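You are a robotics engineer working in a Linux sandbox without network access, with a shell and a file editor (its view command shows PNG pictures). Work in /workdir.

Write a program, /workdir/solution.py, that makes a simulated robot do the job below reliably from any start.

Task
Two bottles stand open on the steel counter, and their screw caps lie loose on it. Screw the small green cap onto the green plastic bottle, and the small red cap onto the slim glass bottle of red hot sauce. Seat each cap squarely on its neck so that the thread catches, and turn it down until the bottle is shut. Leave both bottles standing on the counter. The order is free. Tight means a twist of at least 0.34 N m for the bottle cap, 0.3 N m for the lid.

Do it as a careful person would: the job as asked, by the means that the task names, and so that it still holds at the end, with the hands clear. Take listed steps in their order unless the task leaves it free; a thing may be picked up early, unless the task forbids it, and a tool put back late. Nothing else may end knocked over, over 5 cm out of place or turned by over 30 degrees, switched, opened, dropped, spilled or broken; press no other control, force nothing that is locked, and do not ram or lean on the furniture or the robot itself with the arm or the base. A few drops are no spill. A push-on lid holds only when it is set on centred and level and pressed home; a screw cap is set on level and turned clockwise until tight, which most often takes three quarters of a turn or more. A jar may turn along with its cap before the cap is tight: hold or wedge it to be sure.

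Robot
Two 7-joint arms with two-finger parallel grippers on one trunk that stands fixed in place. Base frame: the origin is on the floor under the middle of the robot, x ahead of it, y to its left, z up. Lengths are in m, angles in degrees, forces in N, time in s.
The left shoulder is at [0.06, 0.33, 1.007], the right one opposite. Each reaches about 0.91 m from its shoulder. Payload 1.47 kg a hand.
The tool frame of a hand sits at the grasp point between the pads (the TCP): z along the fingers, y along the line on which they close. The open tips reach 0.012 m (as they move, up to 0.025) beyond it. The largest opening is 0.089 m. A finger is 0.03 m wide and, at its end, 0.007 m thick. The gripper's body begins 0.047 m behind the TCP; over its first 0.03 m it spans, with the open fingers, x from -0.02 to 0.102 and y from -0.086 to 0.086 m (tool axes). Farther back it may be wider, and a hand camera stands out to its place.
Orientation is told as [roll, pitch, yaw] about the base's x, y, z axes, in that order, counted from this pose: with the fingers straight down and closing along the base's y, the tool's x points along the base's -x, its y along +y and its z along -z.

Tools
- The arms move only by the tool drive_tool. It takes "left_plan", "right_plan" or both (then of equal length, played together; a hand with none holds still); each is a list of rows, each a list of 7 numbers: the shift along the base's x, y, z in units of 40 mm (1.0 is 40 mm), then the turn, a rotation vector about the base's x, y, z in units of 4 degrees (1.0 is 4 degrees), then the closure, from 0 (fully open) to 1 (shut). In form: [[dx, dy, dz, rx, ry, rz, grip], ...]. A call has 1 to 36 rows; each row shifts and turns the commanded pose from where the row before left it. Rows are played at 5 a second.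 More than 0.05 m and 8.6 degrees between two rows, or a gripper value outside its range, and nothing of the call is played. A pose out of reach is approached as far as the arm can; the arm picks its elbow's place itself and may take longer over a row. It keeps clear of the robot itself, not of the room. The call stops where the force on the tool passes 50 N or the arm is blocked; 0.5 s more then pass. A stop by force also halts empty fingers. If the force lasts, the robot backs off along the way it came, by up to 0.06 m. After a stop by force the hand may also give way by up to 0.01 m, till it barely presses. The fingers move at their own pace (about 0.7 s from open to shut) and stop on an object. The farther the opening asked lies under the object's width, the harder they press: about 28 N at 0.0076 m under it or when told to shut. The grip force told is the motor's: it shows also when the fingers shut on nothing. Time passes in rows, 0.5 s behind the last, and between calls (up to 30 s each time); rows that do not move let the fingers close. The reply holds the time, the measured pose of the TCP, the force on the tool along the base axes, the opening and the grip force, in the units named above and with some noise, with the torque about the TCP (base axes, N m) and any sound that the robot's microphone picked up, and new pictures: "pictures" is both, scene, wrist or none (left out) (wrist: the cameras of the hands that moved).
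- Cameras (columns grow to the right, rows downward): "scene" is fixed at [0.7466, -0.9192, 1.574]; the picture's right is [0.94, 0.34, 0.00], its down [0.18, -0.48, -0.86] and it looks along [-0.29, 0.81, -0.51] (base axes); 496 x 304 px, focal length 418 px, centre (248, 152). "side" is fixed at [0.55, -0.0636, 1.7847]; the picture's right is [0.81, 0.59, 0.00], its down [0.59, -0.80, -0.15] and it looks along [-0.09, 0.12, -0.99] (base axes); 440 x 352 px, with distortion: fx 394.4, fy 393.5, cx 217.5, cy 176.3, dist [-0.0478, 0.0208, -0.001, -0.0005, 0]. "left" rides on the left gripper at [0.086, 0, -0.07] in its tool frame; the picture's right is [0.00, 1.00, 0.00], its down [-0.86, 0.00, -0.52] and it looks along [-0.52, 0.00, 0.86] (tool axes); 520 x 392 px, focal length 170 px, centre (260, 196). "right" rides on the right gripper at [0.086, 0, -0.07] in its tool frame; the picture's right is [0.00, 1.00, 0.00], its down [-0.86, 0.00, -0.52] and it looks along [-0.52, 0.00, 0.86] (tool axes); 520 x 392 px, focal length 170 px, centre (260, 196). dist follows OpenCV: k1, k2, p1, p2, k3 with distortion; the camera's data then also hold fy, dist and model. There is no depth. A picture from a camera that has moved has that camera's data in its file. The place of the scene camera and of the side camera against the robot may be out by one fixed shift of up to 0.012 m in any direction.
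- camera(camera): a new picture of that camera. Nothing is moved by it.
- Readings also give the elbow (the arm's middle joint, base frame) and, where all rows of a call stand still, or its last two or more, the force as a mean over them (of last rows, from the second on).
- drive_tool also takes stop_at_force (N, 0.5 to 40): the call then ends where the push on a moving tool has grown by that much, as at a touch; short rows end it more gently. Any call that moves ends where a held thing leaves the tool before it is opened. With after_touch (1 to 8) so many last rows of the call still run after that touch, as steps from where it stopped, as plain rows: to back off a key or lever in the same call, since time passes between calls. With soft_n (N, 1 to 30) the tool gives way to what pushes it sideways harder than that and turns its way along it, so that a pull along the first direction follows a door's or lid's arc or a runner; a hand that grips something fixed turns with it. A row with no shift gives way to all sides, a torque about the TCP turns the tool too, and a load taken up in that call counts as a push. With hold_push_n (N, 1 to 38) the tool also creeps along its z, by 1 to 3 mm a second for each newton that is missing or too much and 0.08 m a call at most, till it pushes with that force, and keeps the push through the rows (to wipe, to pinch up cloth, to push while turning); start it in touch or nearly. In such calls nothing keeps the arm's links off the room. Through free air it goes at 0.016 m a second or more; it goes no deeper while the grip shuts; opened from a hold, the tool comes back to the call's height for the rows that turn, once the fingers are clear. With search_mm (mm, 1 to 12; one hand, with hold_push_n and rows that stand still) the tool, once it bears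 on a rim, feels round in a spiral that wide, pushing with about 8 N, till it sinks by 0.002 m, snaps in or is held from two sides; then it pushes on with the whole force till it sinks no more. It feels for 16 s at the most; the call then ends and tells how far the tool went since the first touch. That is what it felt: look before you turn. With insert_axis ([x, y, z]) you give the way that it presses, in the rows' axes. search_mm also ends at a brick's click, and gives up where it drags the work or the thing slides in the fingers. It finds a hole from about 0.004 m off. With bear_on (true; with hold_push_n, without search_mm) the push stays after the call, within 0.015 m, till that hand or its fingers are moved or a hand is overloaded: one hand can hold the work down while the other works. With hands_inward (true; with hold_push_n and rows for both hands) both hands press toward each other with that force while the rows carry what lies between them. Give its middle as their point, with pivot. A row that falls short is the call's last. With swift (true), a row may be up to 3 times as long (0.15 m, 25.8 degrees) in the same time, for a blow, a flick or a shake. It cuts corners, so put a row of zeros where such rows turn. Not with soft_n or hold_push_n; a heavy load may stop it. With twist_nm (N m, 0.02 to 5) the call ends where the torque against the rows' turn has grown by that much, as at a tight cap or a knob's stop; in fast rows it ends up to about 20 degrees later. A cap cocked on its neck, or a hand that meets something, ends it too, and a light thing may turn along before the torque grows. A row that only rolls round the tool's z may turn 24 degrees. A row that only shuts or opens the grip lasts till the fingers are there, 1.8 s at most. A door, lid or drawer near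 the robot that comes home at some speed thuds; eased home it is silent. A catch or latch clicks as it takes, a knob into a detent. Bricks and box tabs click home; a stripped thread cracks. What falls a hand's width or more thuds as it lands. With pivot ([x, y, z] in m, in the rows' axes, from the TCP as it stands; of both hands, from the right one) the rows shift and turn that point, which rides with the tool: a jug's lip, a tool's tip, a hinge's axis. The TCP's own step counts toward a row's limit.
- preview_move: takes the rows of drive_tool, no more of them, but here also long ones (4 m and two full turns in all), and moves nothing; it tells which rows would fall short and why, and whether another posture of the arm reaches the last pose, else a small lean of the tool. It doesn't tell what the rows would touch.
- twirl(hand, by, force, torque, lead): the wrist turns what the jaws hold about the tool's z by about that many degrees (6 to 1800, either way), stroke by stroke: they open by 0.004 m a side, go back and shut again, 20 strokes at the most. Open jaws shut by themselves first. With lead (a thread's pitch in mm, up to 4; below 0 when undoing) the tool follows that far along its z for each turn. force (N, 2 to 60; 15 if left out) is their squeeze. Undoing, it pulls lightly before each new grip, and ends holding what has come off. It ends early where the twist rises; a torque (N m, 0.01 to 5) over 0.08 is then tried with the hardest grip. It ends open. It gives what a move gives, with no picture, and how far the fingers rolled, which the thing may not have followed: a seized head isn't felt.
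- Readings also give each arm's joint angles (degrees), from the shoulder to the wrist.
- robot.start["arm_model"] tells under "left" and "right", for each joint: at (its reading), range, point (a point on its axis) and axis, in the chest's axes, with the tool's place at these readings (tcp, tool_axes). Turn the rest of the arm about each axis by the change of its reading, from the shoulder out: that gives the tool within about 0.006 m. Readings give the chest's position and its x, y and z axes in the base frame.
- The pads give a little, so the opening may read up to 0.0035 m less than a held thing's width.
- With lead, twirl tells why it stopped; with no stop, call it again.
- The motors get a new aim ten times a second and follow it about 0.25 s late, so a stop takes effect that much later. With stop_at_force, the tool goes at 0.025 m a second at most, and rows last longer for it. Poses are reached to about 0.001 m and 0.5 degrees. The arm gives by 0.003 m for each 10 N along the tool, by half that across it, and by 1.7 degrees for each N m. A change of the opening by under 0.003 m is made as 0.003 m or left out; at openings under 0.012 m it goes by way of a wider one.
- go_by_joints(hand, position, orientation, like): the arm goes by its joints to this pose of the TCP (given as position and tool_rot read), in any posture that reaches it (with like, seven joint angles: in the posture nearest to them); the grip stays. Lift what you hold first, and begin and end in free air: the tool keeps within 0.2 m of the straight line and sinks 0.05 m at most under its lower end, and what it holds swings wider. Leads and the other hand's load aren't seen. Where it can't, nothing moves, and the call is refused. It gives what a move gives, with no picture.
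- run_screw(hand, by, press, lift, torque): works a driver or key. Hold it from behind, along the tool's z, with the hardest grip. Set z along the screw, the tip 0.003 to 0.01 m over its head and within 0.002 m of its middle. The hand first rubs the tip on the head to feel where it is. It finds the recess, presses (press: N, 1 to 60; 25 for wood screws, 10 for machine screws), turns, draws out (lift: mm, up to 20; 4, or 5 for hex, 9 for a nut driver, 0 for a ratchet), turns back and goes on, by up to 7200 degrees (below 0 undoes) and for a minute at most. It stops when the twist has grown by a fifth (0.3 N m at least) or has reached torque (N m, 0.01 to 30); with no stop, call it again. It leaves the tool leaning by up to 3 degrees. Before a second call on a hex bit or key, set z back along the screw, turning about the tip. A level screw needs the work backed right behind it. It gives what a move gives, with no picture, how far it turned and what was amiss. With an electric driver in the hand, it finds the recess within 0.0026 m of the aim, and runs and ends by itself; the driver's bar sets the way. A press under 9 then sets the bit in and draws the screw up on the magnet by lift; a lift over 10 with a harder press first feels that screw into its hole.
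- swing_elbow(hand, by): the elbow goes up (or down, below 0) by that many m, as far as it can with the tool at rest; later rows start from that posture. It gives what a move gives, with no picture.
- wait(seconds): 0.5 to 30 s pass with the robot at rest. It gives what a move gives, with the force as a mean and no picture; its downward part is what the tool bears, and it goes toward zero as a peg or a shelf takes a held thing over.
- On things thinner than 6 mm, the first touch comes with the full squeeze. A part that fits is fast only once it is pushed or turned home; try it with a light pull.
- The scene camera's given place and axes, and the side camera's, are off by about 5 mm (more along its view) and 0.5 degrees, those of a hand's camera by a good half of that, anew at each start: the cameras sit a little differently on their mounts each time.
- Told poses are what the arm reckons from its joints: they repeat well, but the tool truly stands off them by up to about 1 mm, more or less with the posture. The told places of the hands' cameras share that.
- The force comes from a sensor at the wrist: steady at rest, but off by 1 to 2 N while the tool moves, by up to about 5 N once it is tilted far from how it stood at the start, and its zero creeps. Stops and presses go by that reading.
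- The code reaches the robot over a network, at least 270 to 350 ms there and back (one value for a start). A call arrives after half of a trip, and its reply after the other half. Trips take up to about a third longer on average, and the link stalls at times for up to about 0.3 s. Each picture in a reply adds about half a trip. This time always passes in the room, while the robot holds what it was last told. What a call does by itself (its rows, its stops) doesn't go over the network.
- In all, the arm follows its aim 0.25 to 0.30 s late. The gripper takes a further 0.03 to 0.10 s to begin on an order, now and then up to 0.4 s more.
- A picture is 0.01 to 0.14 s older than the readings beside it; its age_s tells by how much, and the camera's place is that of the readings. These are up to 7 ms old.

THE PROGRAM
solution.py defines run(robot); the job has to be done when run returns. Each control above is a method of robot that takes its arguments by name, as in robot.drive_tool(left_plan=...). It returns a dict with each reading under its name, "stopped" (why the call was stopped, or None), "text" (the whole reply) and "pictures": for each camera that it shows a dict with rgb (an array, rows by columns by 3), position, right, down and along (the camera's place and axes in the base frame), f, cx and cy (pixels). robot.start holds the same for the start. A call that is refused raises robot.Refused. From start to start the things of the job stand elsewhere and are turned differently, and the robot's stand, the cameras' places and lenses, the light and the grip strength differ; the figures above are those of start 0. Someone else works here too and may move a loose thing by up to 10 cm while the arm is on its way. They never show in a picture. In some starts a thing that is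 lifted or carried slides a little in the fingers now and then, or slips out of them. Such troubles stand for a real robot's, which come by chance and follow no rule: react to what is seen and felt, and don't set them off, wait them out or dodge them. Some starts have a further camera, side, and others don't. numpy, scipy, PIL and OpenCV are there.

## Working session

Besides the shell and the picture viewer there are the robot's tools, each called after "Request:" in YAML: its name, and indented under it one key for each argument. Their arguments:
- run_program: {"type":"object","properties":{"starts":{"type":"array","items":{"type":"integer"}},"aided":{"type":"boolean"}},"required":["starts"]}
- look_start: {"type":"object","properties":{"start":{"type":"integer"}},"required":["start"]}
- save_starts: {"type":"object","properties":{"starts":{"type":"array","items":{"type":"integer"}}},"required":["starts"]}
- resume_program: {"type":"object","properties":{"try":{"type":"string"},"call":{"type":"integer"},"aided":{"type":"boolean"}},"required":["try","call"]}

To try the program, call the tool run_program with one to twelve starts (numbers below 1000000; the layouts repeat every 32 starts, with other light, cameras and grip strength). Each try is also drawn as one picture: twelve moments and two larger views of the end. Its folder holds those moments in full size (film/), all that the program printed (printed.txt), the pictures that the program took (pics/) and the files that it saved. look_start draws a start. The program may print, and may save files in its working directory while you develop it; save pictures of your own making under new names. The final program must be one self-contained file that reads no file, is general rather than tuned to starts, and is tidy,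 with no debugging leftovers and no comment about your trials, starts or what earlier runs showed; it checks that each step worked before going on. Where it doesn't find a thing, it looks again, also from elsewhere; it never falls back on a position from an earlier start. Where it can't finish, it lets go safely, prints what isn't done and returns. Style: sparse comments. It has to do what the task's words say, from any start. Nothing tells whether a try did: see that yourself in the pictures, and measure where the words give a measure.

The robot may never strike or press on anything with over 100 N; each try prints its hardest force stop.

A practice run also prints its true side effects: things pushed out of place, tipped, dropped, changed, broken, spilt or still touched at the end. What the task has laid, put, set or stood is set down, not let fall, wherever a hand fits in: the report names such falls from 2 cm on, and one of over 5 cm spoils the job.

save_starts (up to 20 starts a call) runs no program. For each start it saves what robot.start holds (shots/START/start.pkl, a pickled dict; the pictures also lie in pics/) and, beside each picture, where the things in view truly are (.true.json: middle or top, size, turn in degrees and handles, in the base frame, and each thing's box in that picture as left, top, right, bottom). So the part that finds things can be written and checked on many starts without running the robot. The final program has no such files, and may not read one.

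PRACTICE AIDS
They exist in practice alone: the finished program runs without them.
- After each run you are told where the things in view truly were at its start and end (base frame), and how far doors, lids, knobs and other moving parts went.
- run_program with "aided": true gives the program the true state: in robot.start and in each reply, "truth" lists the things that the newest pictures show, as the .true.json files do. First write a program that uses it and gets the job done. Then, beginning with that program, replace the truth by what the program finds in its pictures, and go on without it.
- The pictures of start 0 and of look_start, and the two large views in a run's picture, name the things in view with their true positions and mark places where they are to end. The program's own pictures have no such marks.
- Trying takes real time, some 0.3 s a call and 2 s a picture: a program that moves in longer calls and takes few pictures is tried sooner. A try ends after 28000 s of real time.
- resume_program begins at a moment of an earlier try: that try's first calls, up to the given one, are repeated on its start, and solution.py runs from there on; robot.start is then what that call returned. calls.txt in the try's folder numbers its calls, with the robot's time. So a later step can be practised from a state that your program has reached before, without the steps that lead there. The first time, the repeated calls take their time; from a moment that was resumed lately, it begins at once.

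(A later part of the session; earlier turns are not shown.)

```bash
cd /workdir && cat src/4_job.py
```

```text
class Bot:
    """The robot's controls, with its latest readings."""

    def __init__(self, robot):
        self.robot, self.now = robot, dict(robot.start)
        self.closure = {hand: 0.0 for hand in OTHER}
        self.mounts = {hand: (robot.start["pictures"][hand]["position"] - self.position(hand)) @ self.rotation(hand)
                       for hand in OTHER}

    def call(self, control, **arguments):
        try:
            reply = getattr(self.robot, control)(**arguments)
        except self.robot.Refused as refusal:
            raise Trouble(f"{control} was refused: {refusal}")
        self.now.update(reply)
        return reply

    def position(self, hand):
        return np.array(self.now[hand + "_position"])

    def rotation(self, hand):
        return rot_of(self.now[hand + "_tool_rot"])

    def width(self, hand):
        return self.now[hand + "_grip_width"]

    def holds(self, hand, width, play=0.003):
        return abs(self.width(hand) - width) < play and self.now[hand + "_grip_force"] > 5

    def spin_to(self, hand, q):
        """The turn about the vertical that brings a downward hand to this posture."""
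        change = np.degrees(q) - self.now[hand + "_joint angles"]
        return SIDE[hand] * (change[6] - change[0])

    def look(self, hand):
        self.call("wait", seconds=0.5)
        picture = self.call("camera", camera=hand)["pictures"][hand]
        return View(picture, self.position(hand), self.rotation(hand), self.width(hand), self.mounts[hand])

    def drive(self, hand, shift=(0, 0, 0), turn=(0, 0, 0), rows=1, **stops):
        """Plays a straight move in equal rows; returns why it was stopped, if it was."""
        row = [*(np.divide(shift, 0.04 * rows).tolist() + np.divide(turn, 4 * rows).tolist()), self.closure[hand]]
        for done in range(0, rows, 36):
            plan = {hand + "_plan": [row] * min(36, rows - done)}
            stopped = self.call("drive_tool", pictures="none", **plan, **stops)["stopped"]
            if stopped:
                return stopped
        return None

    def move(self, hand, p, R=None, spin=0.0, step=0.025):
        """Goes straight to a pose, or to a point while spinning about the vertical."""
        for turn in (spin * UP, 0 * UP):
            shift = p - self.position(hand)
            if R is not None:
                turn = Rotation.from_matrix(R @ self.rotation(hand).T).as_rotvec(degrees=True)
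            stopped = self.drive(hand, shift, turn, int(max(norm(shift) / step, norm(turn) / 8)) + 1)
            if stopped or norm(p - self.position(hand)) < 0.002:
                break
        if norm(p - self.position(hand)) > 0.005:
            raise Trouble(f"the {hand} hand fell short: {stopped}")

    def lower(self, hand, depth, force=3):
        """Goes down gently; tells whether something was touched."""
        return self.drive(hand, -depth * UP, rows=int(abs(depth) / 0.0015) + 1, stop_at_force=force) is not None

    def grip(self, hand, opening):
        self.closure[hand] = float(1 - opening / OPEN)
        self.drive(hand)

    def swing(self, hand, body):
        """Goes by the joints to a planned posture."""
        self.call("go_by_joints", hand=hand, position=body.p.tolist(), orientation=angles_of(body.R).tolist(),
                  like=np.degrees(body.q).tolist())
        if norm(body.p - self.position(hand)) > 0.01:
            raise Trouble(f"the {hand} arm stopped in its swing: {self.now['stopped']}")


class Job:
    def __init__(self, robot):
        self.bot, self.plan = Bot(robot), Planner(robot.start)
        self.todo = list(PAIRS)
        self.moved = {pair: np.zeros(3) for pair in PAIRS}
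        self.unseen = set()  # things that the last survey did not find on the counter
        self.lost = set()  # caps that are not on their necks either

    def park(self, hand):
        self.bot.swing(hand, self.plan.parked[hand])

    def survey(self):
        """Finds the bottles and the loose caps, from more and more places."""
        wanted = [pair.bottle for pair in PAIRS] + [pair.cap for pair in self.todo]
        views = []
        for count, (x, y, yaw) in enumerate(STATIONS):
            for hand, arm in self.plan.arms.items():
                q = arm.posture(np.array([x, y * arm.side, 1.14]), top_rot(yaw * arm.side))
                self.bot.swing(hand, Body(arm, q, OPEN))
                views.append(self.bot.look(hand))
            found = {}
            if count:
                calibrate(views[0::2])
                calibrate(views[1::2])
                for thing in wanted:
                    foot = search(views, thing, found)
                    if foot is not None:
                        found[thing] = foot
            if len(found) == len(wanted):
                break
        for hand in OTHER:
            self.park(hand)
        self.unseen = set(wanted) - set(found)
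        self.lost &= self.unseen
        self.plan.note(found)

    def confirm(self, hand, thing):
        """Looks again at a thing that the hand is nearing."""
        foot = locate(self.bot.look(hand), thing, self.plan.at[thing])
        if foot is None or norm(foot - self.plan.at[thing]) > 0.01:
            raise Trouble(f"the {thing.name} is no longer where it was")
        self.plan.at[thing] = foot
        return foot

    def close_on_bottle(self, hold):
        bot, hand, pair = self.bot, hold.hand, hold.pair
        bot.move(hand, pair.grip_point(self.confirm(hand, pair.bottle), hold.R), hold.R)
        bot.grip(hand, 0)
        if not bot.holds(hand, pair.hold_width, 0.005):
            raise Trouble(f"the {pair.bottle.name} is not between the fingers")

    def carry_bottle(self, hold, place):
        """Takes the held bottle to place, stands it there and opens the fingers."""
        bot, hand, bottle = self.bot, hold.hand, hold.pair.bottle
        offset = bot.position(hand) - self.plan.at[bottle]
        try:
            bot.move(hand, bot.position(hand) + hold.lift * UP, hold.R, step=0.004)
            bot.move(hand, place + offset + hold.lift * UP, hold.R, step=0.012)
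        finally:
            foot = at_height(bot.position(hand) - offset, COUNTER)
            self.moved[hold.pair] += foot - self.plan.at[bottle]
            self.plan.at[bottle] = foot
            bot.lower(hand, hold.lift + 0.004)
            bot.grip(hand, OPEN)

    @contextmanager
    def holding(self, hold):
        """Takes the bottle from the side to its place, and leaves it standing whatever happens."""
        bot, hand, pair, ahead = self.bot, hold.hand, hold.pair, hold.R[:, 2]
        bot.swing(hand, Body(self.plan.arms[hand], hold.way[-1], OPEN))
        try:
            for back in (BACK, BACK / 2, 0):
                point = pair.grip_point(self.confirm(hand, pair.bottle), hold.R)
                bot.move(hand, point - back * ahead, hold.R, step=0.025 if back == BACK else 0.012)
            self.close_on_bottle(hold)
            origin = self.plan.at[pair.bottle]
            if hold.lift:
                self.carry_bottle(hold, hold.place)
                if hold.pick:
                    self.close_on_bottle(hold)
            yield
            if hold.pick and pair not in self.todo and norm(self.moved[pair]) > ASTRAY:
                if norm(self.moved[pair] + origin - self.plan.at[pair.bottle]) < ASTRAY:
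                    self.carry_bottle(hold, origin)
        finally:
            bot.grip(hand, OPEN)
            p = bot.position(hand)
            p -= ahead * max(0, BACK + (p - self.plan.at[pair.bottle]) @ (ahead * (1, 1, 0)) + DEEP)
            bot.move(hand, p, hold.R, step=0.015)
            bot.move(hand, at_height(p, COUNTER + pair.hold_height + RISE), hold.R)
            self.park(hand)

    def take_cap(self, hold):
        """Grips the cap with the finger tips just off the counter; gives its edge in the tool frame."""
        bot, hand, cap, R = self.bot, hold.pick.hand, hold.pair.cap, top_rot(hold.pick.yaw)
        bot.grip(hand, PICK_OPENING)
        bot.move(hand, pick_point(self.plan.at[cap]) + 0.12 * UP, R)
        for up in (0.03, 0.03):
            bot.move(hand, pick_point(self.confirm(hand, cap)) + up * UP, R)
        if not bot.lower(hand, 0.037) or abs(bot.position(hand)[2] - pick_point(self.plan.at[cap])[2]) > 0.004:
            raise Trouble(f"the fingers did not find the counter round the {cap.name}")
        height = bot.position(hand)[2] + 0.0012
        bot.move(hand, at_height(self.confirm(hand, cap), height), R)
        bot.grip(hand, 0)
        if not bot.holds(hand, 2 * cap.radius):
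            raise Trouble(f"the {cap.name} is not between the fingers")
        return (self.plan.at[cap] - bot.position(hand)) @ bot.rotation(hand) * (1, 0, 1)

    def carry_cap(self, hold, goal, spin):
        bot, hand, height = self.bot, hold.pick.hand, hold.pick.height
        bot.move(hand, at_height(bot.position(hand), height), step=0.018)
        bot.move(hand, at_height(goal, height), spin=spin)

    def lay_back(self, hold):
        """Sets the cap down where it was taken."""
        bot, hand, start = self.bot, hold.pick.hand, hold.pick.bodies[0]
        self.carry_cap(hold, start.p, bot.spin_to(hand, start.q))
        bot.move(hand, start.p + 0.02 * UP, start.R, step=0.018)
        bot.lower(hand, 0.024)

    def align_cap(self, hold, grip, goal):
        """Brings the cap's edge to a point just over the rim, watched by the holder's camera."""
        bot, hand, cap = self.bot, hold.pick.hand, hold.pair.cap
        R, seen = top_rot(hold.pick.yaw + hold.pick.spin), False
        for _ in range(7):
            view = bot.look(hold.hand)
            if not bot.holds(hand, 2 * cap.radius):
                raise Trouble(f"the {cap.name} has left the fingers")
            reckoned = bot.position(hand) + bot.rotation(hand) @ grip
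            edge = locate_cap(view, cap, reckoned - 0.005 * UP, 0.009)
            if edge is None:
                if seen or reckoned[2] < goal[2] + 0.002:
                    raise Trouble(f"the {cap.name} is not to be seen over the neck")
                bot.lower(hand, min(0.007, reckoned[2] - goal[2]))
                continue
            miss, seen = goal - edge, True
            if norm(miss[:2]) < 0.0005 and abs(miss[2]) < 0.002:
                break
            bot.move(hand, bot.position(hand) + miss, R, step=0.008)
            miss = np.zeros(3)
        if not seen:
            raise Trouble(f"the {cap.name} is not to be seen over the neck")
        return bot.position(hand)[2] + miss[2]

    def seat_cap(self, hold, grip, rim):
        """Lets the cap down over the neck onto the thread; where it meets the rim, feels for the way in."""
        bot, hand, pair = self.bot, hold.pick.hand, hold.pair
        ahead = unit(hold.R[:, 2] * (1, 1, 0))
        for offset in (*PROBES, None):
            height = self.align_cap(hold, grip, rim + 0.003 * UP + (offset or 0) * ahead)
            home = height - 0.003 - pair.seated
            bot.lower(hand, bot.position(hand)[2] - home + 0.004)
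            if 0.002 < bot.position(hand)[2] - home < pair.seated - 0.002:
                bot.lower(hand, bot.position(hand)[2] - home + 0.004, 6)
            elif offset is None and bot.position(hand)[2] - home > 0.002:
                bot.drive(hand, rows=3, hold_push_n=6, search_mm=5)
            if abs(bot.position(hand)[2] - home) < 0.0025:
                return
            bot.move(hand, at_height(bot.position(hand), height), step=0.005)
        raise Trouble(f"the {pair.cap.name} does not go over the neck")

    def tighten(self, hold, rim):
        """Turns the seated cap until the twist rises, and checks that it has gone down the thread."""
        bot, hand, pair = self.bot, hold.pick.hand, hold.pair
        height = rim[2] - pair.seated + 0.003 + tip_reach(2 * pair.cap.radius)
        bot.grip(hand, TWIRL_OPENING)
        bot.move(hand, at_height(bot.position(hand), height), step=0.008)
        reply = bot.call("twirl", hand=hand, by=540, force=15, torque=pair.tight + 0.09, lead=3)
        bot.grip(hand, TWIRL_OPENING)
        bot.move(hand, at_height(bot.position(hand), height + 0.03), step=0.01)
        edge = locate_cap(bot.look(hold.hand), pair.cap, rim - pair.shut * UP, 0.005)
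        print("   twirl", reply["stopped"], reply["fingers rolled"], edge if edge is None else edge - rim + pair.shut * UP)
        if "torque asked for" not in (reply["stopped"] or "") or edge is None or edge[2] > rim[2] - pair.shut + 0.0015:
            raise Trouble(f"the {pair.cap.name} did not come tight")

    def shut(self, hold):
        """Caps the held bottle with the other hand."""
        bot, hand, pair = self.bot, hold.pick.hand, hold.pair
        view = bot.look(hold.hand)
        rim = locate_rim(view, pair, self.plan.at[pair.bottle])
        if rim is None:
            raise Trouble(f"the neck of the {pair.bottle.name} is not to be seen")
        on_neck = pair.cap in self.unseen
        if on_neck and locate_cap(view, pair.cap, rim - pair.seated * UP, 0.004) is None:
            self.lost.add(pair.cap)
            return
        hover = pair.hover_point(rim - pair.bottle.height * UP)
        bot.swing(hand, hold.pick.over if on_neck else hold.pick.bodies[-1])
        try:
            if on_neck:
                bot.move(hand, hover, hold.pick.over.R)
            else:
                grip = self.take_cap(hold)
                self.carry_cap(hold, rim, hold.pick.spin)
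                bot.move(hand, hover, hold.pick.over.R, step=0.01)
                self.seat_cap(hold, grip, rim)
            self.tighten(hold, rim)
            self.todo.remove(pair)
            del self.plan.at[pair.cap]
        except Trouble:
            if bot.holds(hand, 2 * pair.cap.radius):
                self.lay_back(hold)
            raise
        finally:
            bot.grip(hand, PICK_OPENING)
            bot.move(hand, at_height(bot.position(hand), hover[2] + AWAY))
            bot.grip(hand, OPEN)
            self.park(hand)

    def next_step(self):
        """Capping comes first, then putting back the bottles that were moved aside."""
        standing = [pair for pair in PAIRS if pair.bottle not in self.unseen]
        pairs = [pair for pair in standing if pair in self.todo and pair.cap in self.plan.at and pair.cap not in self.lost]
        homes = (self.plan.homing(pair, self.plan.at[pair.bottle] - self.moved[pair])
                 for pair in standing if norm(self.moved[pair]) > ASTRAY)
        return self.plan.next_step(pairs) or next(filter(None, homes), None)

    def work(self):
        """Does what can be done after a survey; tells whether there was anything."""
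        for done in range(8):
            hold = self.next_step()
            if not hold:
                break
            with self.holding(hold):
                if hold.pick:
                    self.shut(hold)
        return done > 0

    def run(self):
        for _ in range(ROUNDS):
            try:
                self.survey()
                if not self.work():
                    break
            except Trouble as trouble:
                print(f"Looking again: {trouble}.")
        left = [f"the {pair.cap.name} is not screwed on" for pair in self.todo]
        left += [f"the {pair.bottle.name} was not seen standing" for pair in PAIRS if pair.bottle in self.unseen]
        left += [f"the {pair.bottle.name} is not back in its place" for pair in PAIRS if norm(self.moved[pair]) > ASTRAY]
        print(f"Not done: {'; '.join(left)}." if left else "Both bottles are shut and stand on the counter.")


def run(robot):
    Job(robot).run()
```

```bash
cd /workdir && cat src/2_plan.py
```

```text
@dataclass
class Pick:
    """How a hand stands round a cap, and how it carries the cap to the neck."""
    hand: str
    yaw: float
    bodies: list  # from the counter up into free air
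    height: float = 0.0
    spin: float = 0.0
    over: Body = None  # in free air above the neck


@dataclass
class Hold:
    """A side grip on a bottle, the place it takes the bottle to, and the other hand's part."""
    pair: Pair
    hand: str
    yaw: float
    R: np.ndarray
    cost: float
    way: np.ndarray  # postures from the grip back and up into free air
    place: np.ndarray = None
    lift: float = 0.0
    body: Body = None
    pick: Pick = None


class Planner:
    """Chooses grips and ways that keep clear of the things and of the other arm."""

    def __init__(self, start):
        self.arms = {hand: Arm(start, hand) for hand in OTHER}
        self.parked = {hand: Body(arm, arm.posture(np.array([0.30, 0.60 * arm.side, 1.15]), top_rot(-60 * arm.side)), OPEN)
                       for hand, arm in self.arms.items()}
        self.at = {}
        self.free = np.zeros((2, 2))

    def note(self, found):
        """Takes in new places; the counter counts as bare in the stretch that the things first spanned."""
        if found and not self.at:
            feet = np.array(list(found.values()))[:, :2]
            self.free = np.array([feet.min(0) - (0.005, 0.12), feet.max(0) + (0.005, 0.12)])
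        self.at.update(found)

    def obstacles(self, *but):
        return np.vstack([np.empty((0, 4))] + [t.balls(foot) for t, foot in self.at.items() if t not in but])

    def clearance(self, hand, postures, width, balls, other=None):
        arm = self.arms[hand]
        if arm.slack(np.array(postures)).min() < 3:
            return -1.0
        return min(Body(arm, q, width).gap(balls, other or self.parked[OTHER[hand]]) for q in postures)

    def swing_is_clear(self, hand, q, balls, other=None):
        """Whether the arm can go by its joints between its park and this posture."""
        park = self.parked[hand].q
        way = [Body(self.arms[hand], q, OPEN) for q in np.linspace(park, q, int(np.abs(q - park).max() / 0.2) + 5)]
        return all(b.lowest() > COUNTER + 0.1 and b.gap(balls, other or self.parked[OTHER[hand]]) > 0.015 for b in way)

    def places(self, bottle):
        """The bottle's own place, then the vacant ones."""
        foot, steps = self.at[bottle], np.arange(-0.3, 0.31, 0.025)
        places = foot + np.array([(x, y, 0) for x in steps for y in steps])
        places = places[((places[:, :2] > self.free[0]) & (places[:, :2] < self.free[1])).all(1)]
        room = np.min([norm(places - p, axis=1) for t, p in self.at.items() if t != bottle], axis=0)
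        return np.vstack([foot, places[(room > 0.11) & (norm(places - foot, axis=1) > 0.01)]])

    def way_out(self, hand, point, R, q):
        way = [q]
        for back, up in ((BACK / 2, 0), (BACK, 0), (BACK, RISE / 3), (BACK, 2 * RISE / 3), (BACK, RISE)):
            way.append(self.arms[hand].inverse(point - back * R[..., 2] + up * UP, R, way[-1]))
        return np.array(way)

    def side_grips(self, hand, pair):
        """The best posture for each direction from which the hand can take the bottle."""
        arm, balls = self.arms[hand], self.obstacles(pair.bottle)
        yaws, swings = np.meshgrid(np.arange(-85.0, 86, 5), np.arange(-45.0, 46, 15), indexing="ij")
        R = np.array([side_rot(yaw, pair.hold_dip) for yaw in yaws.flat])
        point = pair.grip_point(self.at[pair.bottle], R)
        ways = self.way_out(hand, point, R, arm.posture(point, R, swings.ravel()))
        slack = arm.slack(ways).min(0).reshape(yaws.shape)
        costs = 0.04 * np.maximum(0, 22 - slack) + 0.003 * np.abs(swings) + 0.003 * np.abs(yaws)
        holds = []
        for i in np.ravel_multi_index((range(len(yaws)), costs.argmin(1)), yaws.shape):
            if slack.flat[i] < 6 or Body(arm, ways[0, i], OPEN).lowest() < COUNTER + CLEAR:
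                continue
            gap = self.clearance(hand, ways[:, i], OPEN, balls)
            if gap > CLEAR and self.swing_is_clear(hand, ways[-1, i], self.obstacles()):
                holds.append(Hold(pair, hand, yaws.flat[i], R[i], costs.flat[i] + 40 * max(0, 0.03 - gap), ways[:, i]))
        return holds

    def carry(self, hold, place):
        """The hold with the bottle taken straight to place, if nothing is in the way there or out."""
        pair, arm, lift = hold.pair, self.arms[hold.hand], 0.0
        foot, balls, way = self.at[pair.bottle], self.obstacles(pair.bottle), hold.way[:1]
        if norm(place - foot) > 0.005:
            feet = np.linspace(foot, place, int(norm(place - foot) / 0.025) + 2)
            for lift in LIFTS:
                gaps = [apart(pair.bottle.balls(f + lift * UP), balls) for f in feet]
                if min(gaps[1:]) > min(CLEAR, gaps[0]):
                    break
            else:
                return None
            way = arm.inverse(pair.grip_point(feet, hold.R), hold.R, np.tile(way, (len(feet), 1)))
            if self.clearance(hold.hand, way, 2 * pair.bottle.radius, balls) < CLEAR:
                return None
            out = self.way_out(hold.hand, pair.grip_point(place, hold.R), hold.R, way[-1])
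            if self.clearance(hold.hand, out, OPEN, balls) < CLEAR:
                return None
            if not self.swing_is_clear(hold.hand, out[-1], np.vstack([balls, pair.bottle.balls(place)])):
                return None
        body = Body(arm, way[-1], 2 * pair.bottle.radius)
        return replace(hold, place=place, lift=lift, body=body, cost=hold.cost + 1.5 * (lift > LIFTS[0]))

    def picks(self, hand, foot, balls):
        """Ways to stand round a cap from above."""
        arm, yaws = self.arms[hand], np.arange(-180.0, 180, 15)
        R = np.array([top_rot(yaw) for yaw in yaws])
        way = [arm.posture(pick_point(foot), R)]
        for up in np.linspace(0, ABOVE, 5)[1:]:
            way.append(arm.inverse(pick_point(foot) + up * UP, R, way[-1]))
        way = np.array(way)
        fit = (arm.slack(way).min(0) > 3) & (np.abs(way[0, :, 6]) < np.radians(155))
        picks = [Pick(hand, yaws[i], [Body(arm, q, PICK_OPENING) for q in way[:, i]]) for i in np.flatnonzero(fit)]
        return [pick for pick in picks if min(b.gap(balls) for b in pick.bodies) > CLEAR]

    def seat(self, hold):
        """The other hand's posture over the neck, facing the holder's camera, with room to twirl."""
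        pair, hand = hold.pair, OTHER[hold.hand]
        arm, point = self.arms[hand], pair.hover_point(hold.place)
        for R in (top_rot(hold.yaw + 180), top_rot(hold.yaw)):
            q = arm.posture(point, R)
            if arm.slack(q) > 6 and abs(q[6]) < np.radians(130):
                low = arm.inverse(point - (HOVER + pair.seated) * UP, R, q)
                sweep = [np.r_[low[:6], roll] for roll in np.radians(range(-165, 180, 30))]
                balls, away = self.obstacles(pair.bottle, pair.cap), arm.inverse(point + AWAY * UP, R, q)
                if (self.clearance(hand, sweep + [away], TWIRL_OPENING, balls, hold.body) > 0.002
                        and self.swing_is_clear(hand, away, np.vstack([balls, pair.bottle.balls(hold.place)]), hold.body)):
                    return q
        return None

    def fetch(self, hold, picks):
        """The pick, with the lowest carry, that best brings the cap over the held bottle."""
        pair, arm = hold.pair, self.arms[OTHER[hold.hand]]
        balls = np.vstack([self.obstacles(pair.bottle, pair.cap), pair.bottle.balls(hold.place)])
        gaps = [p.bodies[0].gap(balls, hold.body) for p in picks]
        seat = self.seat(hold) if max(gaps) > CLEAR else None
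        if seat is None:
            return None
        costs = [40 * max(0, 0.03 - gap) + 0.15 * abs(p.bodies[0].q[6] - seat[6]) for p, gap in zip(picks, gaps)]
        for i in [i for i in np.argsort(costs) if gaps[i] > CLEAR][:6]:
            pick, end = picks[i], pair.hover_point(hold.place)
            start = pick.bodies[0]
            if min(b.gap(balls, hold.body) for b in pick.bodies) < CLEAR:
                continue
            if not self.swing_is_clear(pick.hand, pick.bodies[-1].q, balls, hold.body):
                continue
            spin = arm.side * (seat[6] - seat[0] - start.q[6] + start.q[0])
            parts = np.linspace(0, 1, int(norm(end - start.p) / 0.03 + abs(spin) / 0.4) + 3)[:, None]
            R = Rotation.from_rotvec(parts * spin * UP).as_matrix() @ start.R
            for height in end[2] + np.array([0.016, 0.04, AWAY]):
                line = at_height(start.p + parts * (end - start.p), height - 0.012)  # the cap may hang low
                way = arm.inverse(line, R, start.q + parts * (seat - start.q))
                if self.clearance(pick.hand, way, 2 * pair.cap.radius, balls, hold.body) > CLEAR:
                    over = Body(arm, arm.inverse(end + AWAY * UP, R[-1], seat), OPEN)
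                    pick = replace(pick, height=height, spin=np.degrees(spin), over=over)
                    return replace(hold, pick=pick, cost=hold.cost + costs[i])
        return None

    def capping(self, pair, tries=500):
        """The cheapest way to hold the bottle and bring its cap."""
        foot, cap, options = self.at[pair.bottle], self.at[pair.cap], []
        places = self.places(pair.bottle)
        places = places[norm(places - cap, axis=1) > 0.11]
        for hand in OTHER:
            picks = self.picks(OTHER[hand], cap, self.obstacles(pair.bottle, pair.cap))
            if not picks or not len(places):
                continue
            elbows = self.arms[OTHER[hand]].posture(pair.hover_point(places), np.tile(DOWN, (len(places), 1, 1)))[:, 3]
            for hold, place in product(self.side_grips(hand, pair), places[np.nan_to_num(elbows) > np.radians(53)]):
                far = norm(place - foot)
                options.append((hold.cost + 0.4 * (far > 0) + 5 * far, hold, place, picks))
        best = None
        for cost, hold, place, picks in sorted(options, key=lambda option: option[0])[:tries]:
            if best and best.cost < cost + 0.25:
                break
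            hold = self.carry(replace(hold, cost=cost), place)
            hold = hold and self.fetch(hold, picks)
            if hold and (not best or hold.cost < best.cost):
                best = hold
        return best

    def clearing(self, pair, lift):
        """A move of either bottle after which this pair can be capped."""
        options = []
        for moved in (p for p in PAIRS if p.bottle in self.at):
            holds = sorted((h for hand in OTHER for h in self.side_grips(hand, moved)), key=lambda h: h.cost)
            others = [p for t, p in self.at.items() if t != moved.bottle]
            for place in self.places(moved.bottle)[1:] if holds else ():
                room = min(0.25, *(norm(place - p) for p in others))
                options.append((0.3 * norm(place - self.at[moved.bottle]) - room, holds, place))
        tried = []
        for _, holds, place in sorted(options, key=lambda option: option[0]):
            if any(h is holds and norm(place - p) < 0.06 for h, p in tried):
                continue
            move = next(filter(None, (self.carry(hold, place) for hold in holds)), None)
            if move and move.lift <= lift:
                tried.append((holds, place))
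                ahead = copy(self)
                ahead.at = {**self.at, move.pair.bottle: place}
                if ahead.capping(pair, tries=150):
                    return move
        return None

    def next_step(self, pairs):
        holds = [hold for hold in map(self.capping, pairs) if hold]
        if holds:
            return min(holds, key=lambda hold: hold.cost)
        return next(filter(None, (self.clearing(pair, lift) for lift in LIFTS for pair in pairs)), None)

    def homing(self, pair, place):
        """A move that puts the bottle back."""
        holds = sorted((h for hand in OTHER for h in self.side_grips(hand, pair)), key=lambda h: h.cost)
        return next(filter(None, (self.carry(hold, place) for hold in holds)), None)
```

```bash
cd /workdir && cat src/3_see.py dev_log.py ds.py
```

```text
def lathe(profile, foot, axis=UP):
    """The convex pieces of a round thing, each given by its corners."""
    across = unit(np.cross(axis, (0.6, 0.48, 0.64)))
    angles = np.radians(range(0, 360, 10))[:, None]
    circle = np.cos(angles) * across + np.sin(angles) * np.cross(axis, across)
    rings = [foot + z * axis + r * circle for z, r in profile]
    return [np.vstack(pair) for pair in zip(rings, rings[1:])]


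def painted(thing, foot):
    return [piece for profile in thing.paint for piece in lathe(profile, foot)]


class View:
    """A hand camera's picture, and the hand's pose when it was taken."""

    def __init__(self, picture, p, R, width, mount):
        self.p, self.R, self.width, self.mount = p, R, width, mount
        self.axes = np.array([picture[name] for name in ("right", "down", "along")], float)
        self.f, self.centre = picture["f"], np.array([picture["cx"], picture["cy"]]) - 0.5
        rgb = np.asarray(picture["rgb"], float) + 1
        r, g, b = cv2.split(rgb / np.median(rgb / rgb.mean(2, keepdims=True), axis=(0, 1)))
        level = np.maximum(r, g) + 60
        self.tints = {"red": np.maximum(0, r - np.maximum(2 * g - b, b)) / level,
                      "green": np.maximum(0, g - np.maximum(r, b)) / level, "dark": -(r + g + b) / 500}

    @property
    def eye(self):
        return self.p + self.R @ self.mount

    def project(self, points):
        local = (points - self.eye) @ self.axes.T
        return self.centre + self.f * local[..., :2] / np.maximum(local[..., 2:], 0.005)

    def pixel_size(self, points):
        return max(0.005, np.mean((points - self.eye) @ self.axes[2])) / self.f

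    def tint(self, colour, points):
        x, y = np.moveaxis(self.project(points), -1, 0)
        return map_coordinates(self.tints[colour], [y, x], order=1, mode="nearest")

    def fingers(self, near, far, thickness, half=0.0146):
        """Boxes round both fingers, between two distances from their tips."""
        y, tip = self.width / 2, tip_reach(self.width) - 0.0015
        return [self.p + np.array(list(product((-half, half), (s * y, s * (y + thickness)), (tip - near, tip - far)))) @ self.R.T
                for s in (-1, 1)]

    def hand(self):
        """Pieces that cover what the camera sees of its own gripper."""
        palm = self.p + np.array(list(product((-0.03, 0.028), (-0.1, 0.1), (-0.08, -0.045)))) @ self.R.T
        return [*self.fingers(-0.001, 0.035, 0.012, 0.016), *self.fingers(0.03, 0.08, 0.035, 0.018), palm]

    def cone(self, piece):
        """The corners on a piece's outline, and the outward normals of the planes of sight between them."""
        ring = piece[cv2.convexHull(self.project(piece).astype(np.float32), returnPoints=False).ravel()]
        ring = np.vstack([ring, ring[:1]])
        normals = unit(np.cross(ring[:-1] - self.eye, ring[1:] - self.eye))
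        return ring, normals * np.sign(normals @ (self.eye - piece.mean(0)))[:, None]

    def outline(self, pieces, screens=()):
        """Points on the visible outline of the pieces, with their outward normals."""
        cones, points, normals = [self.cone(piece) for piece in pieces], [], []
        for ring, planes in cones:
            run = np.r_[0, np.cumsum(norm(np.diff(self.project(ring), axis=0), axis=1))]
            marks = np.linspace(0, run[-1], int(np.clip(run[-1] / 1.5, 16, 200)), endpoint=False)
            part, i = np.modf(np.interp(marks, run, range(len(run))))
            i = np.minimum(i.astype(int), len(planes) - 1)
            points.append(ring[i] + part[:, None] * (ring[i + 1] - ring[i]))
            normals.append(planes[i])
        points, normals = np.vstack(points), np.vstack(normals)
        pixels = self.project(points)
        seen = (np.abs(pixels - self.centre) < self.centre - 3).all(1)
        for _, planes in cones + [self.cone(screen) for screen in screens]:
            seen &= ((points + 0.0005 * normals - self.eye) @ planes.T).max(1) > 0
        return points[seen], normals[seen]

    def edges(self, colour, points, normals, steps):
        """How sharply the colour ends, up to so many steps to either side of each point."""
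        offsets = STEP * np.arange(-steps, steps + 1)
        tint = self.tint(colour, points[:, None] + offsets[:, None] * normals[:, None])
        blur = 0.8 * max(1.0, self.pixel_size(points) / STEP)
        fall = -3 * blur * gaussian_filter1d(tint, blur, order=1, mode="nearest")
        return fall / (np.abs(fall).max(1, keepdims=True) + 0.05)

    def mask(self, pieces):
        mask = np.zeros(self.tints["dark"].shape, np.uint8)
        for piece in pieces:
            cv2.fillConvexPoly(mask, cv2.convexHull(np.int32(16 * self.project(piece))), 1, shift=4)
        return mask

    def likeness(self, pieces, colour, screens):
        """How much of the pieces is in sight, how well the colour follows their shape, and how strong it is."""
        inside, free = self.mask(pieces), self.mask([*screens, *self.hand()]) == 0
        near = free & (cv2.distanceTransform(1 - inside, cv2.DIST_L2, 3) < 0.012 / self.pixel_size(pieces[0]))
        shape, tint = inside[near] > 0, self.tints[colour][near]
        if min(shape.sum(), (~shape).sum()) < 15 or (np.abs(self.project(pieces[0]) - self.centre) > self.centre).any():
            return 0.0, 0.0, 0.0
        agreement = np.mean((shape - shape.mean()) * tint) / (shape.std() * (tint.std() + 0.01))
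        return (shape.sum() / inside.sum()) ** 2, agreement, tint[shape].mean()


def fit(trace, colour, spans):
    """Shifts an outline, within the spans, onto the edges of a colour; gives the shift and the fit's quality.

    trace(shift) lists the shifted outline in each view as (view, points, normals, normals in the shift's axes).
    """
    shift, spans, quality = np.zeros(3), np.array(spans, float), 0.0
    for _ in range(3):
        traces = [parts for parts in trace(shift) if len(parts[1]) > 8]
        if not traces:
            return shift, 0.0
        reach = norm(spans, axis=1)
        steps = int((norm(reach) + 0.003) / STEP)
        edges = np.vstack([view.edges(colour, points, normals, steps) for view, points, normals, _ in traces])
        normals, rows = np.vstack([parts[3] for parts in traces]), np.arange(len(edges))
        best, scale, count = np.zeros(3), 1.0, 25 if len(spans) < 3 else 13
        while scale * reach.max() > STEP / 2:
            shifts = best + np.array(list(product(np.linspace(-scale, scale, count), repeat=len(spans)))) @ spans
            part, i = np.modf(np.clip(steps + shifts @ normals.T / STEP, 0, 2 * steps - 0.01))
            i = i.astype(int)
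            scores = (edges[rows, i] * (1 - part) + edges[rows, i + 1] * part).mean(1)
            best, quality, scale, count = shifts[scores.argmax()], scores.max(), 3 * scale / count, 9
        shift, spans = shift + best, spans * np.minimum(1, 0.002 / reach)[:, None]
    return shift, quality


def match(views, pieces, colour, spans, screens=()):
    """Fits a thing's coloured pieces, which the screens and the fingers may partly hide."""
    def trace(shift):
        for view in views:
            points, normals = view.outline([p + shift for p in pieces], [*screens, *view.hand()])
            yield view, points, normals, normals
    return fit(trace, colour, spans)


def calibrate(views):
    """Corrects a camera's place on its hand by the fingers that it sees."""
    def trace(shift):
        for view in views:
            tips = [piece + view.R @ shift for piece in view.fingers(0, 0.03, 0.0074)]
            points, normals = view.outline(tips)
            x, _, z = ((points - view.p) @ view.R - shift - (0, 0, tip_reach(view.width))).T
            clear = (z > -0.011) | ((z > -0.028) & (x < -0.014))
            yield view, points[clear], normals[clear], normals[clear] @ view.R
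    shift, quality = fit(trace, "dark", 0.012 * np.eye(3))
    if quality > SURE:
        views[0].mount -= shift


def blobs(view, thing):
    """The places on the counter where patches of the thing's colour and size would put it."""
    _, _, stats, pixels = cv2.connectedComponentsWithStats((view.tints[thing.colour] > 0.1).astype(np.uint8))
    rays = np.c_[(pixels[1:] - view.centre) / view.f, np.ones(len(pixels) - 1)] @ view.axes
    height = thing.paint[0][-1][0]
    depth = (COUNTER + height / 2 - view.eye[2]) / np.minimum(rays[:, 2], -0.01)
    feet = at_height(view.eye + depth[:, None] * rays, COUNTER)
    size = stats[1:, cv2.CC_STAT_AREA] * (depth / view.f) ** 2 / (2 * thing.radius * max(height, 2 * thing.radius))
    return feet[(size > 0.1) & (size < 3) & ((feet[:, :2] > REGION[0]) & (feet[:, :2] < REGION[1])).all(1)]


def search(views, thing, others):
    """Where on the counter the thing is, if the views agree on a place."""
    screens = [piece for other, foot in others.items() for piece in lathe(other.profile, foot)]
    tried, found = [], [(0.0, None)]
    for foot in np.vstack([blobs(view, thing) for view in views]):
        if any(norm(foot - other) < 0.01 for other in tried):
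            continue
        tried.append(foot)
        shift, quality = match(views, painted(thing, foot), thing.colour, thing.radius * np.eye(3)[:2], screens)
        pieces = painted(thing, foot + shift)
        weight, agreement, tint = np.transpose([view.likeness(pieces, thing.colour, screens) for view in views])
        likeness = weight @ agreement / (weight.sum() + 0.5) * min(1, 5 * tint.max())
        if likeness > thing.plain and quality > SURE:
            found.append((likeness * quality, foot + shift))
    return max(found, key=lambda pair: pair[0])[1]


def locate(view, thing, guess):
    """The foot of a thing that stands near the guess, or None."""
    shift, quality = match([view], painted(thing, guess), thing.colour, 0.012 * np.eye(3)[:2])
    return guess + shift if quality > SURE else None


def locate_rim(view, pair, foot):
    """The middle of the held bottle's mouth, or None."""
    glass = lathe(pair.glass, foot)
    shift, quality = match([view], lathe(pair.neck, foot), pair.bottle.colour, np.diag([0.006, 0.006, 0.004]), glass)
    return foot + shift + pair.bottle.height * UP if quality > SURE else None


def locate_cap(view, cap, guess, play):
    """The middle of the cap's lower edge, or None; its distance from the holder's camera is taken as guessed."""
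    shift, quality = match([view], painted(cap, guess), cap.colour, [0.005 * view.R[:, 1], play * UP])
    return guess + shift if quality > SURE else None


import pickle, builtins
_f = open('dev.txt', 'w')
def print(*a):
    builtins.print(*a, file=_f, flush=True)
    if not str(a[0]).startswith(('  ', 'Both')): builtins.print(*a)
np.set_printoptions(precision=4, suppress=True, linewidth=200)
NM = {'lime juice bottle': PAIRS[0].bottle, 'bottle cap': PAIRS[0].cap, 'hot sauce bottle': PAIRS[1].bottle, 'lid': PAIRS[1].cap}
TRUTH, LOG, NOW = {}, [], {'n': 0}
def _note(reply):
    for t in reply.get('truth') or []:
        if t['name'] in NM: TRUTH[NM[t['name']]] = t
def _mm(v): return None if v is None else np.round(1000 * np.asarray(v), 1)
def _foot(thing): return np.array(TRUTH[thing]['centre']) - thing.height / 2 * UP if thing in TRUTH else np.zeros(3)
_call, _look, _init, _lower = Bot.call, Bot.look, Bot.__init__, Bot.lower
def call(self, control, **kw):
    reply = _call(self, control, **kw); NOW['n'] += 1; _note(reply); st = reply.get('stopped')
    if st and 'as much as was asked' not in st: print('   [stop] call', NOW['n'], 't', reply['time_s'], control, st[:150])
    if reply.get('sound'): print('   [sound]', NOW['n'], reply['sound'])
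    if 'search_mm' in kw: print('   [search]', reply['text'][:300])
    return reply
def init(self, robot):
    _init(self, robot); _note(robot.start); NOW['bot'] = self
def lower(self, hand, depth, force=3):
    z = self.position(hand)[2]; out = _lower(self, hand, depth, force)
    print('   lower', NOW['n'], hand, _mm(depth), 'went', _mm(z - self.position(hand)[2]), out); return out
def look(self, hand):
    v = _look(self, hand); pic = self.now['pictures'][hand]; v.index = len(LOG)
    LOG.append(dict(hand=hand, call=NOW['n'], pic={k: x for k, x in pic.items() if k != 'rgb'}, png=cv2.imencode('.png', np.asarray(pic['rgb']))[1], uses=[], mount=v.mount,
                    now={k: x for k, x in self.now.items() if k not in ('pictures', 'arm_model', 'text')}, truth={k.name: t for k, t in TRUTH.items()}))
    return v
Bot.call, Bot.look, Bot.__init__, Bot.lower = call, look, init, lower
_fit = fit
def fit(*a):
    out = _fit(*a); NOW['q'] = out[1]; return out
def _wrap(name):
    real = globals()[name]
    def method(v, what, *a):
        out = real(v, what, *a); thing = getattr(what, 'bottle', what); w = v[-1] if isinstance(v, list) else v
        LOG[w.index]['uses'].append((name, thing.name, [np.array(x) for x in a if isinstance(x, np.ndarray)], out))
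        true = _foot(thing) + (thing.height * UP if name == 'locate_rim' else 0) if TRUTH else a[0] if name != 'search' else 0
        print('   view', w.index, 'call', NOW['n'], name, thing.name, 'q %.2f' % NOW['q'], None if out is None or np.ndim(out) != 1 else _mm((out - true) @ (w.R if name != 'search' else np.eye(3))))
        return out
    globals()[name] = method
for _n in ('search', 'locate', 'locate_rim', 'locate_cap'): _wrap(_n)
_next = Job.next_step
def next_step(self):
    h = _next(self)
    if h: print('  step', NOW['n'], h.pair.cap.name, h.hand, h.yaw, h.place - self.plan.at[h.pair.bottle], 'lift', h.lift, bool(h.pick))
    return h
Job.next_step = next_step
_run = run
def run(robot):
    try: _run(robot)
    finally:
        pickle.dump(LOG, open('log.pkl', 'wb'))
        print('  end t', NOW['bot'].now['time_s'], 'calls', NOW['n'], 'pics', len(LOG))
import pickle, glob, cv2, numpy as np
np.set_printoptions(precision=4, suppress=True, linewidth=200)
def load(run):
    L = pickle.load(open(f'/workdir/runs/{run}/log.pkl','rb'))
    for e in L:
        e['pic']['rgb'] = cv2.imdecode(e['png'], cv2.IMREAD_UNCHANGED); e['run']=run
    return L
def runs(*prefixes):
    return sorted([p.split('/')[-2] for pre in prefixes for p in glob.glob(f'/workdir/runs/{pre}*/log.pkl')], key=lambda r:(r[:3],int(r.split('start')[1])))
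def sheet(ims, out, width=1600, labels=None):
    rows=[];cur=[];w=0
    for k,im in enumerate(ims):
        im=np.ascontiguousarray(im)
        if labels: cv2.putText(im,str(labels[k]),(3,14),cv2.FONT_HERSHEY_SIMPLEX,0.45,(0,0,0),3); cv2.putText(im,str(labels[k]),(3,14),cv2.FONT_HERSHEY_SIMPLEX,0.45,(255,255,0),1)
        if cur and w+im.shape[1]>width: rows.append(cur);cur=[];w=0
        cur.append(im);w+=im.shape[1]
    rows.append(cur)
    W=max(sum(i.shape[1] for i in r) for r in rows); R=[]
    for r in rows:
        h=max(i.shape[0] for i in r)
        x=np.hstack([cv2.copyMakeBorder(i,0,h-i.shape[0],0,0,0) for i in r])
        R.append(cv2.copyMakeBorder(x,0,0,0,W-x.shape[1],0))
    cv2.imwrite(out,np.vstack(R)[...,::-1])
```

Request:
run_program:
  starts: [0]
  aided: true

```text
start 0: the program ran to its end; ended at 326 s after 164 calls; force stops 0; side effects: none; picture: runs/019_start0/film.png
truly, at the start (base frame, m): lime juice bottle middle [0.559, -0.075, 0.871], turned -28.0 degrees; hot sauce bottle middle [0.599, 0.156, 0.891], turned -52.0 degrees; lid middle [0.53, 0.23, 0.809], turned 180.0 degrees; bottle cap middle [0.53, -0.23, 0.808], turned 180.0 degrees
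truly, at the end (base frame, m): lime juice bottle middle [0.56, -0.076, 0.871], turned -31.0 degrees; hot sauce bottle middle [0.599, 0.156, 0.891], turned -36.0 degrees
truly, parts that move: right counter drawer slides from 0 (shut) to 380 (open) mm: 0 at the start, 0 to 0 on the way, 0 at the end; left counter drawer slides from 0 (shut) to 380 (open) mm: 0 at the start, 0 to 0 on the way, 0 at the end
```

```bash
cd /workdir && cat runs/019_start0/dev.txt
```

```text
   view 3 call 12 search green bottle q 0.68 [-1.1  0.4  0.5]
   view 3 call 12 search hot sauce bottle q 0.07 [-0.1  0.1  0.5]
   view 3 call 12 search green cap q 0.73 [-0.9 -0.1  0.1]
   view 3 call 12 search red cap q 0.02 [ 0.4 -0.1  0.1]
  step 14 green cap left -5.0 [0. 0. 0.] lift 0.0 True
   view 4 call 17 locate green bottle q 0.72 [ 0.5 -0.2 -0.3]
   view 5 call 20 locate green bottle q 0.72 [ 0.5  1.2 -0.5]
   view 6 call 23 locate green bottle q 0.72 [ 0.5  0.8 -0.7]
   view 7 call 26 locate green bottle q 0.69 [ 0.5  0.7 -0.5]
   view 8 call 30 locate_rim green bottle q 0.56 [-0.7  1.1  0.1]
   view 9 call 35 locate green cap q 0.63 [-0.1  0.4 -0.1]
   view 10 call 38 locate green cap q 0.65 [ 0.   0.  -0.1]
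   lower 40 right 37.0 went 29.3 True
   view 11 call 42 locate green cap q 0.67 [ 0.2  0.2 -0.1]
   view 12 call 49 locate_cap green cap q 0.65 [-1.   0.6 -0. ]
   view 13 call 52 locate_cap green cap q 0.59 [-1.1  0.6 -0.3]
   view 14 call 55 locate_cap green cap q 0.59 [-1.   0.1  0.8]
   view 15 call 58 locate_cap green cap q 0.57 [-1.   1.5  0. ]
   view 16 call 61 locate_cap green cap q 0.61 [-0.2  0.  -0.1]
   view 17 call 64 locate_cap green cap q 0.59 [-0.2  0.3  0.4]
   view 18 call 67 locate_cap green cap q 0.59 [-0.3  0.3  0.5]
   lower 69 right 17.0 went 13.4 True
   [stop] call 72 t 143.7 twirl the twist at the wrist rose to the torque asked for
   view 19 call 76 locate_cap green cap q 0.59 [-0.2  0.9 -0.9]
   twirl the twist at the wrist rose to the torque asked for 260.0 [ 0.      0.0002 -0.0001]
  step 84 red cap right 10.0 [-0.025 -0.075  0.   ] lift 0.004 True
   view 20 call 87 locate hot sauce bottle q 0.48 [ 0.5  0.5 -0.5]
   view 21 call 90 locate hot sauce bottle q 0.57 [0.5 0.1 1. ]
   view 22 call 93 locate hot sauce bottle q 0.48 [ 0.6 -0.1  0.9]
   view 23 call 96 locate hot sauce bottle q 0.47 [0.5 0.3 0.4]
   lower 101 right 8.0 went 0.0 True
   view 24 call 104 locate hot sauce bottle q 0.45 [ 0.5 -0.4  1. ]
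   view 25 call 108 locate_rim hot sauce bottle q 0.84 [ 1.  -0.4 -0.4]
   view 26 call 113 locate red cap q 0.78 [-0.4  0.9 -0.1]
   view 27 call 116 locate red cap q 0.74 [ 0.7  0.5 -0.2]
   lower 118 left 37.0 went 29.8 True
   view 28 call 120 locate red cap q 0.70 [ 0.3  0.9 -0.2]
   view 29 call 127 locate_cap red cap q 0.57 [ 0.8 -0.7  0.3]
   view 30 call 130 locate_cap red cap q 0.47 [ 1.1 -0.6  0.3]
   lower 131 left 18.8 went 14.9 True
   [stop] call 134 t 268.5 twirl the twist at the wrist rose to the torque asked for
   view 31 call 138 locate_cap red cap q 0.54 [-0.  -0.3 -0.3]
   twirl the twist at the wrist rose to the torque asked for 253.0 [ 0.     -0.     -0.0004]
   lower 145 right 8.0 went 3.6 True
   view 35 call 162 search green bottle q 0.65 [-1.2  0.6  0.5]
   view 35 call 162 search hot sauce bottle q 0.08 [ 0.4 -0.3  0.5]
Both bottles are shut and stand on the counter.
  end t 326.3 calls 164 pics 36
```

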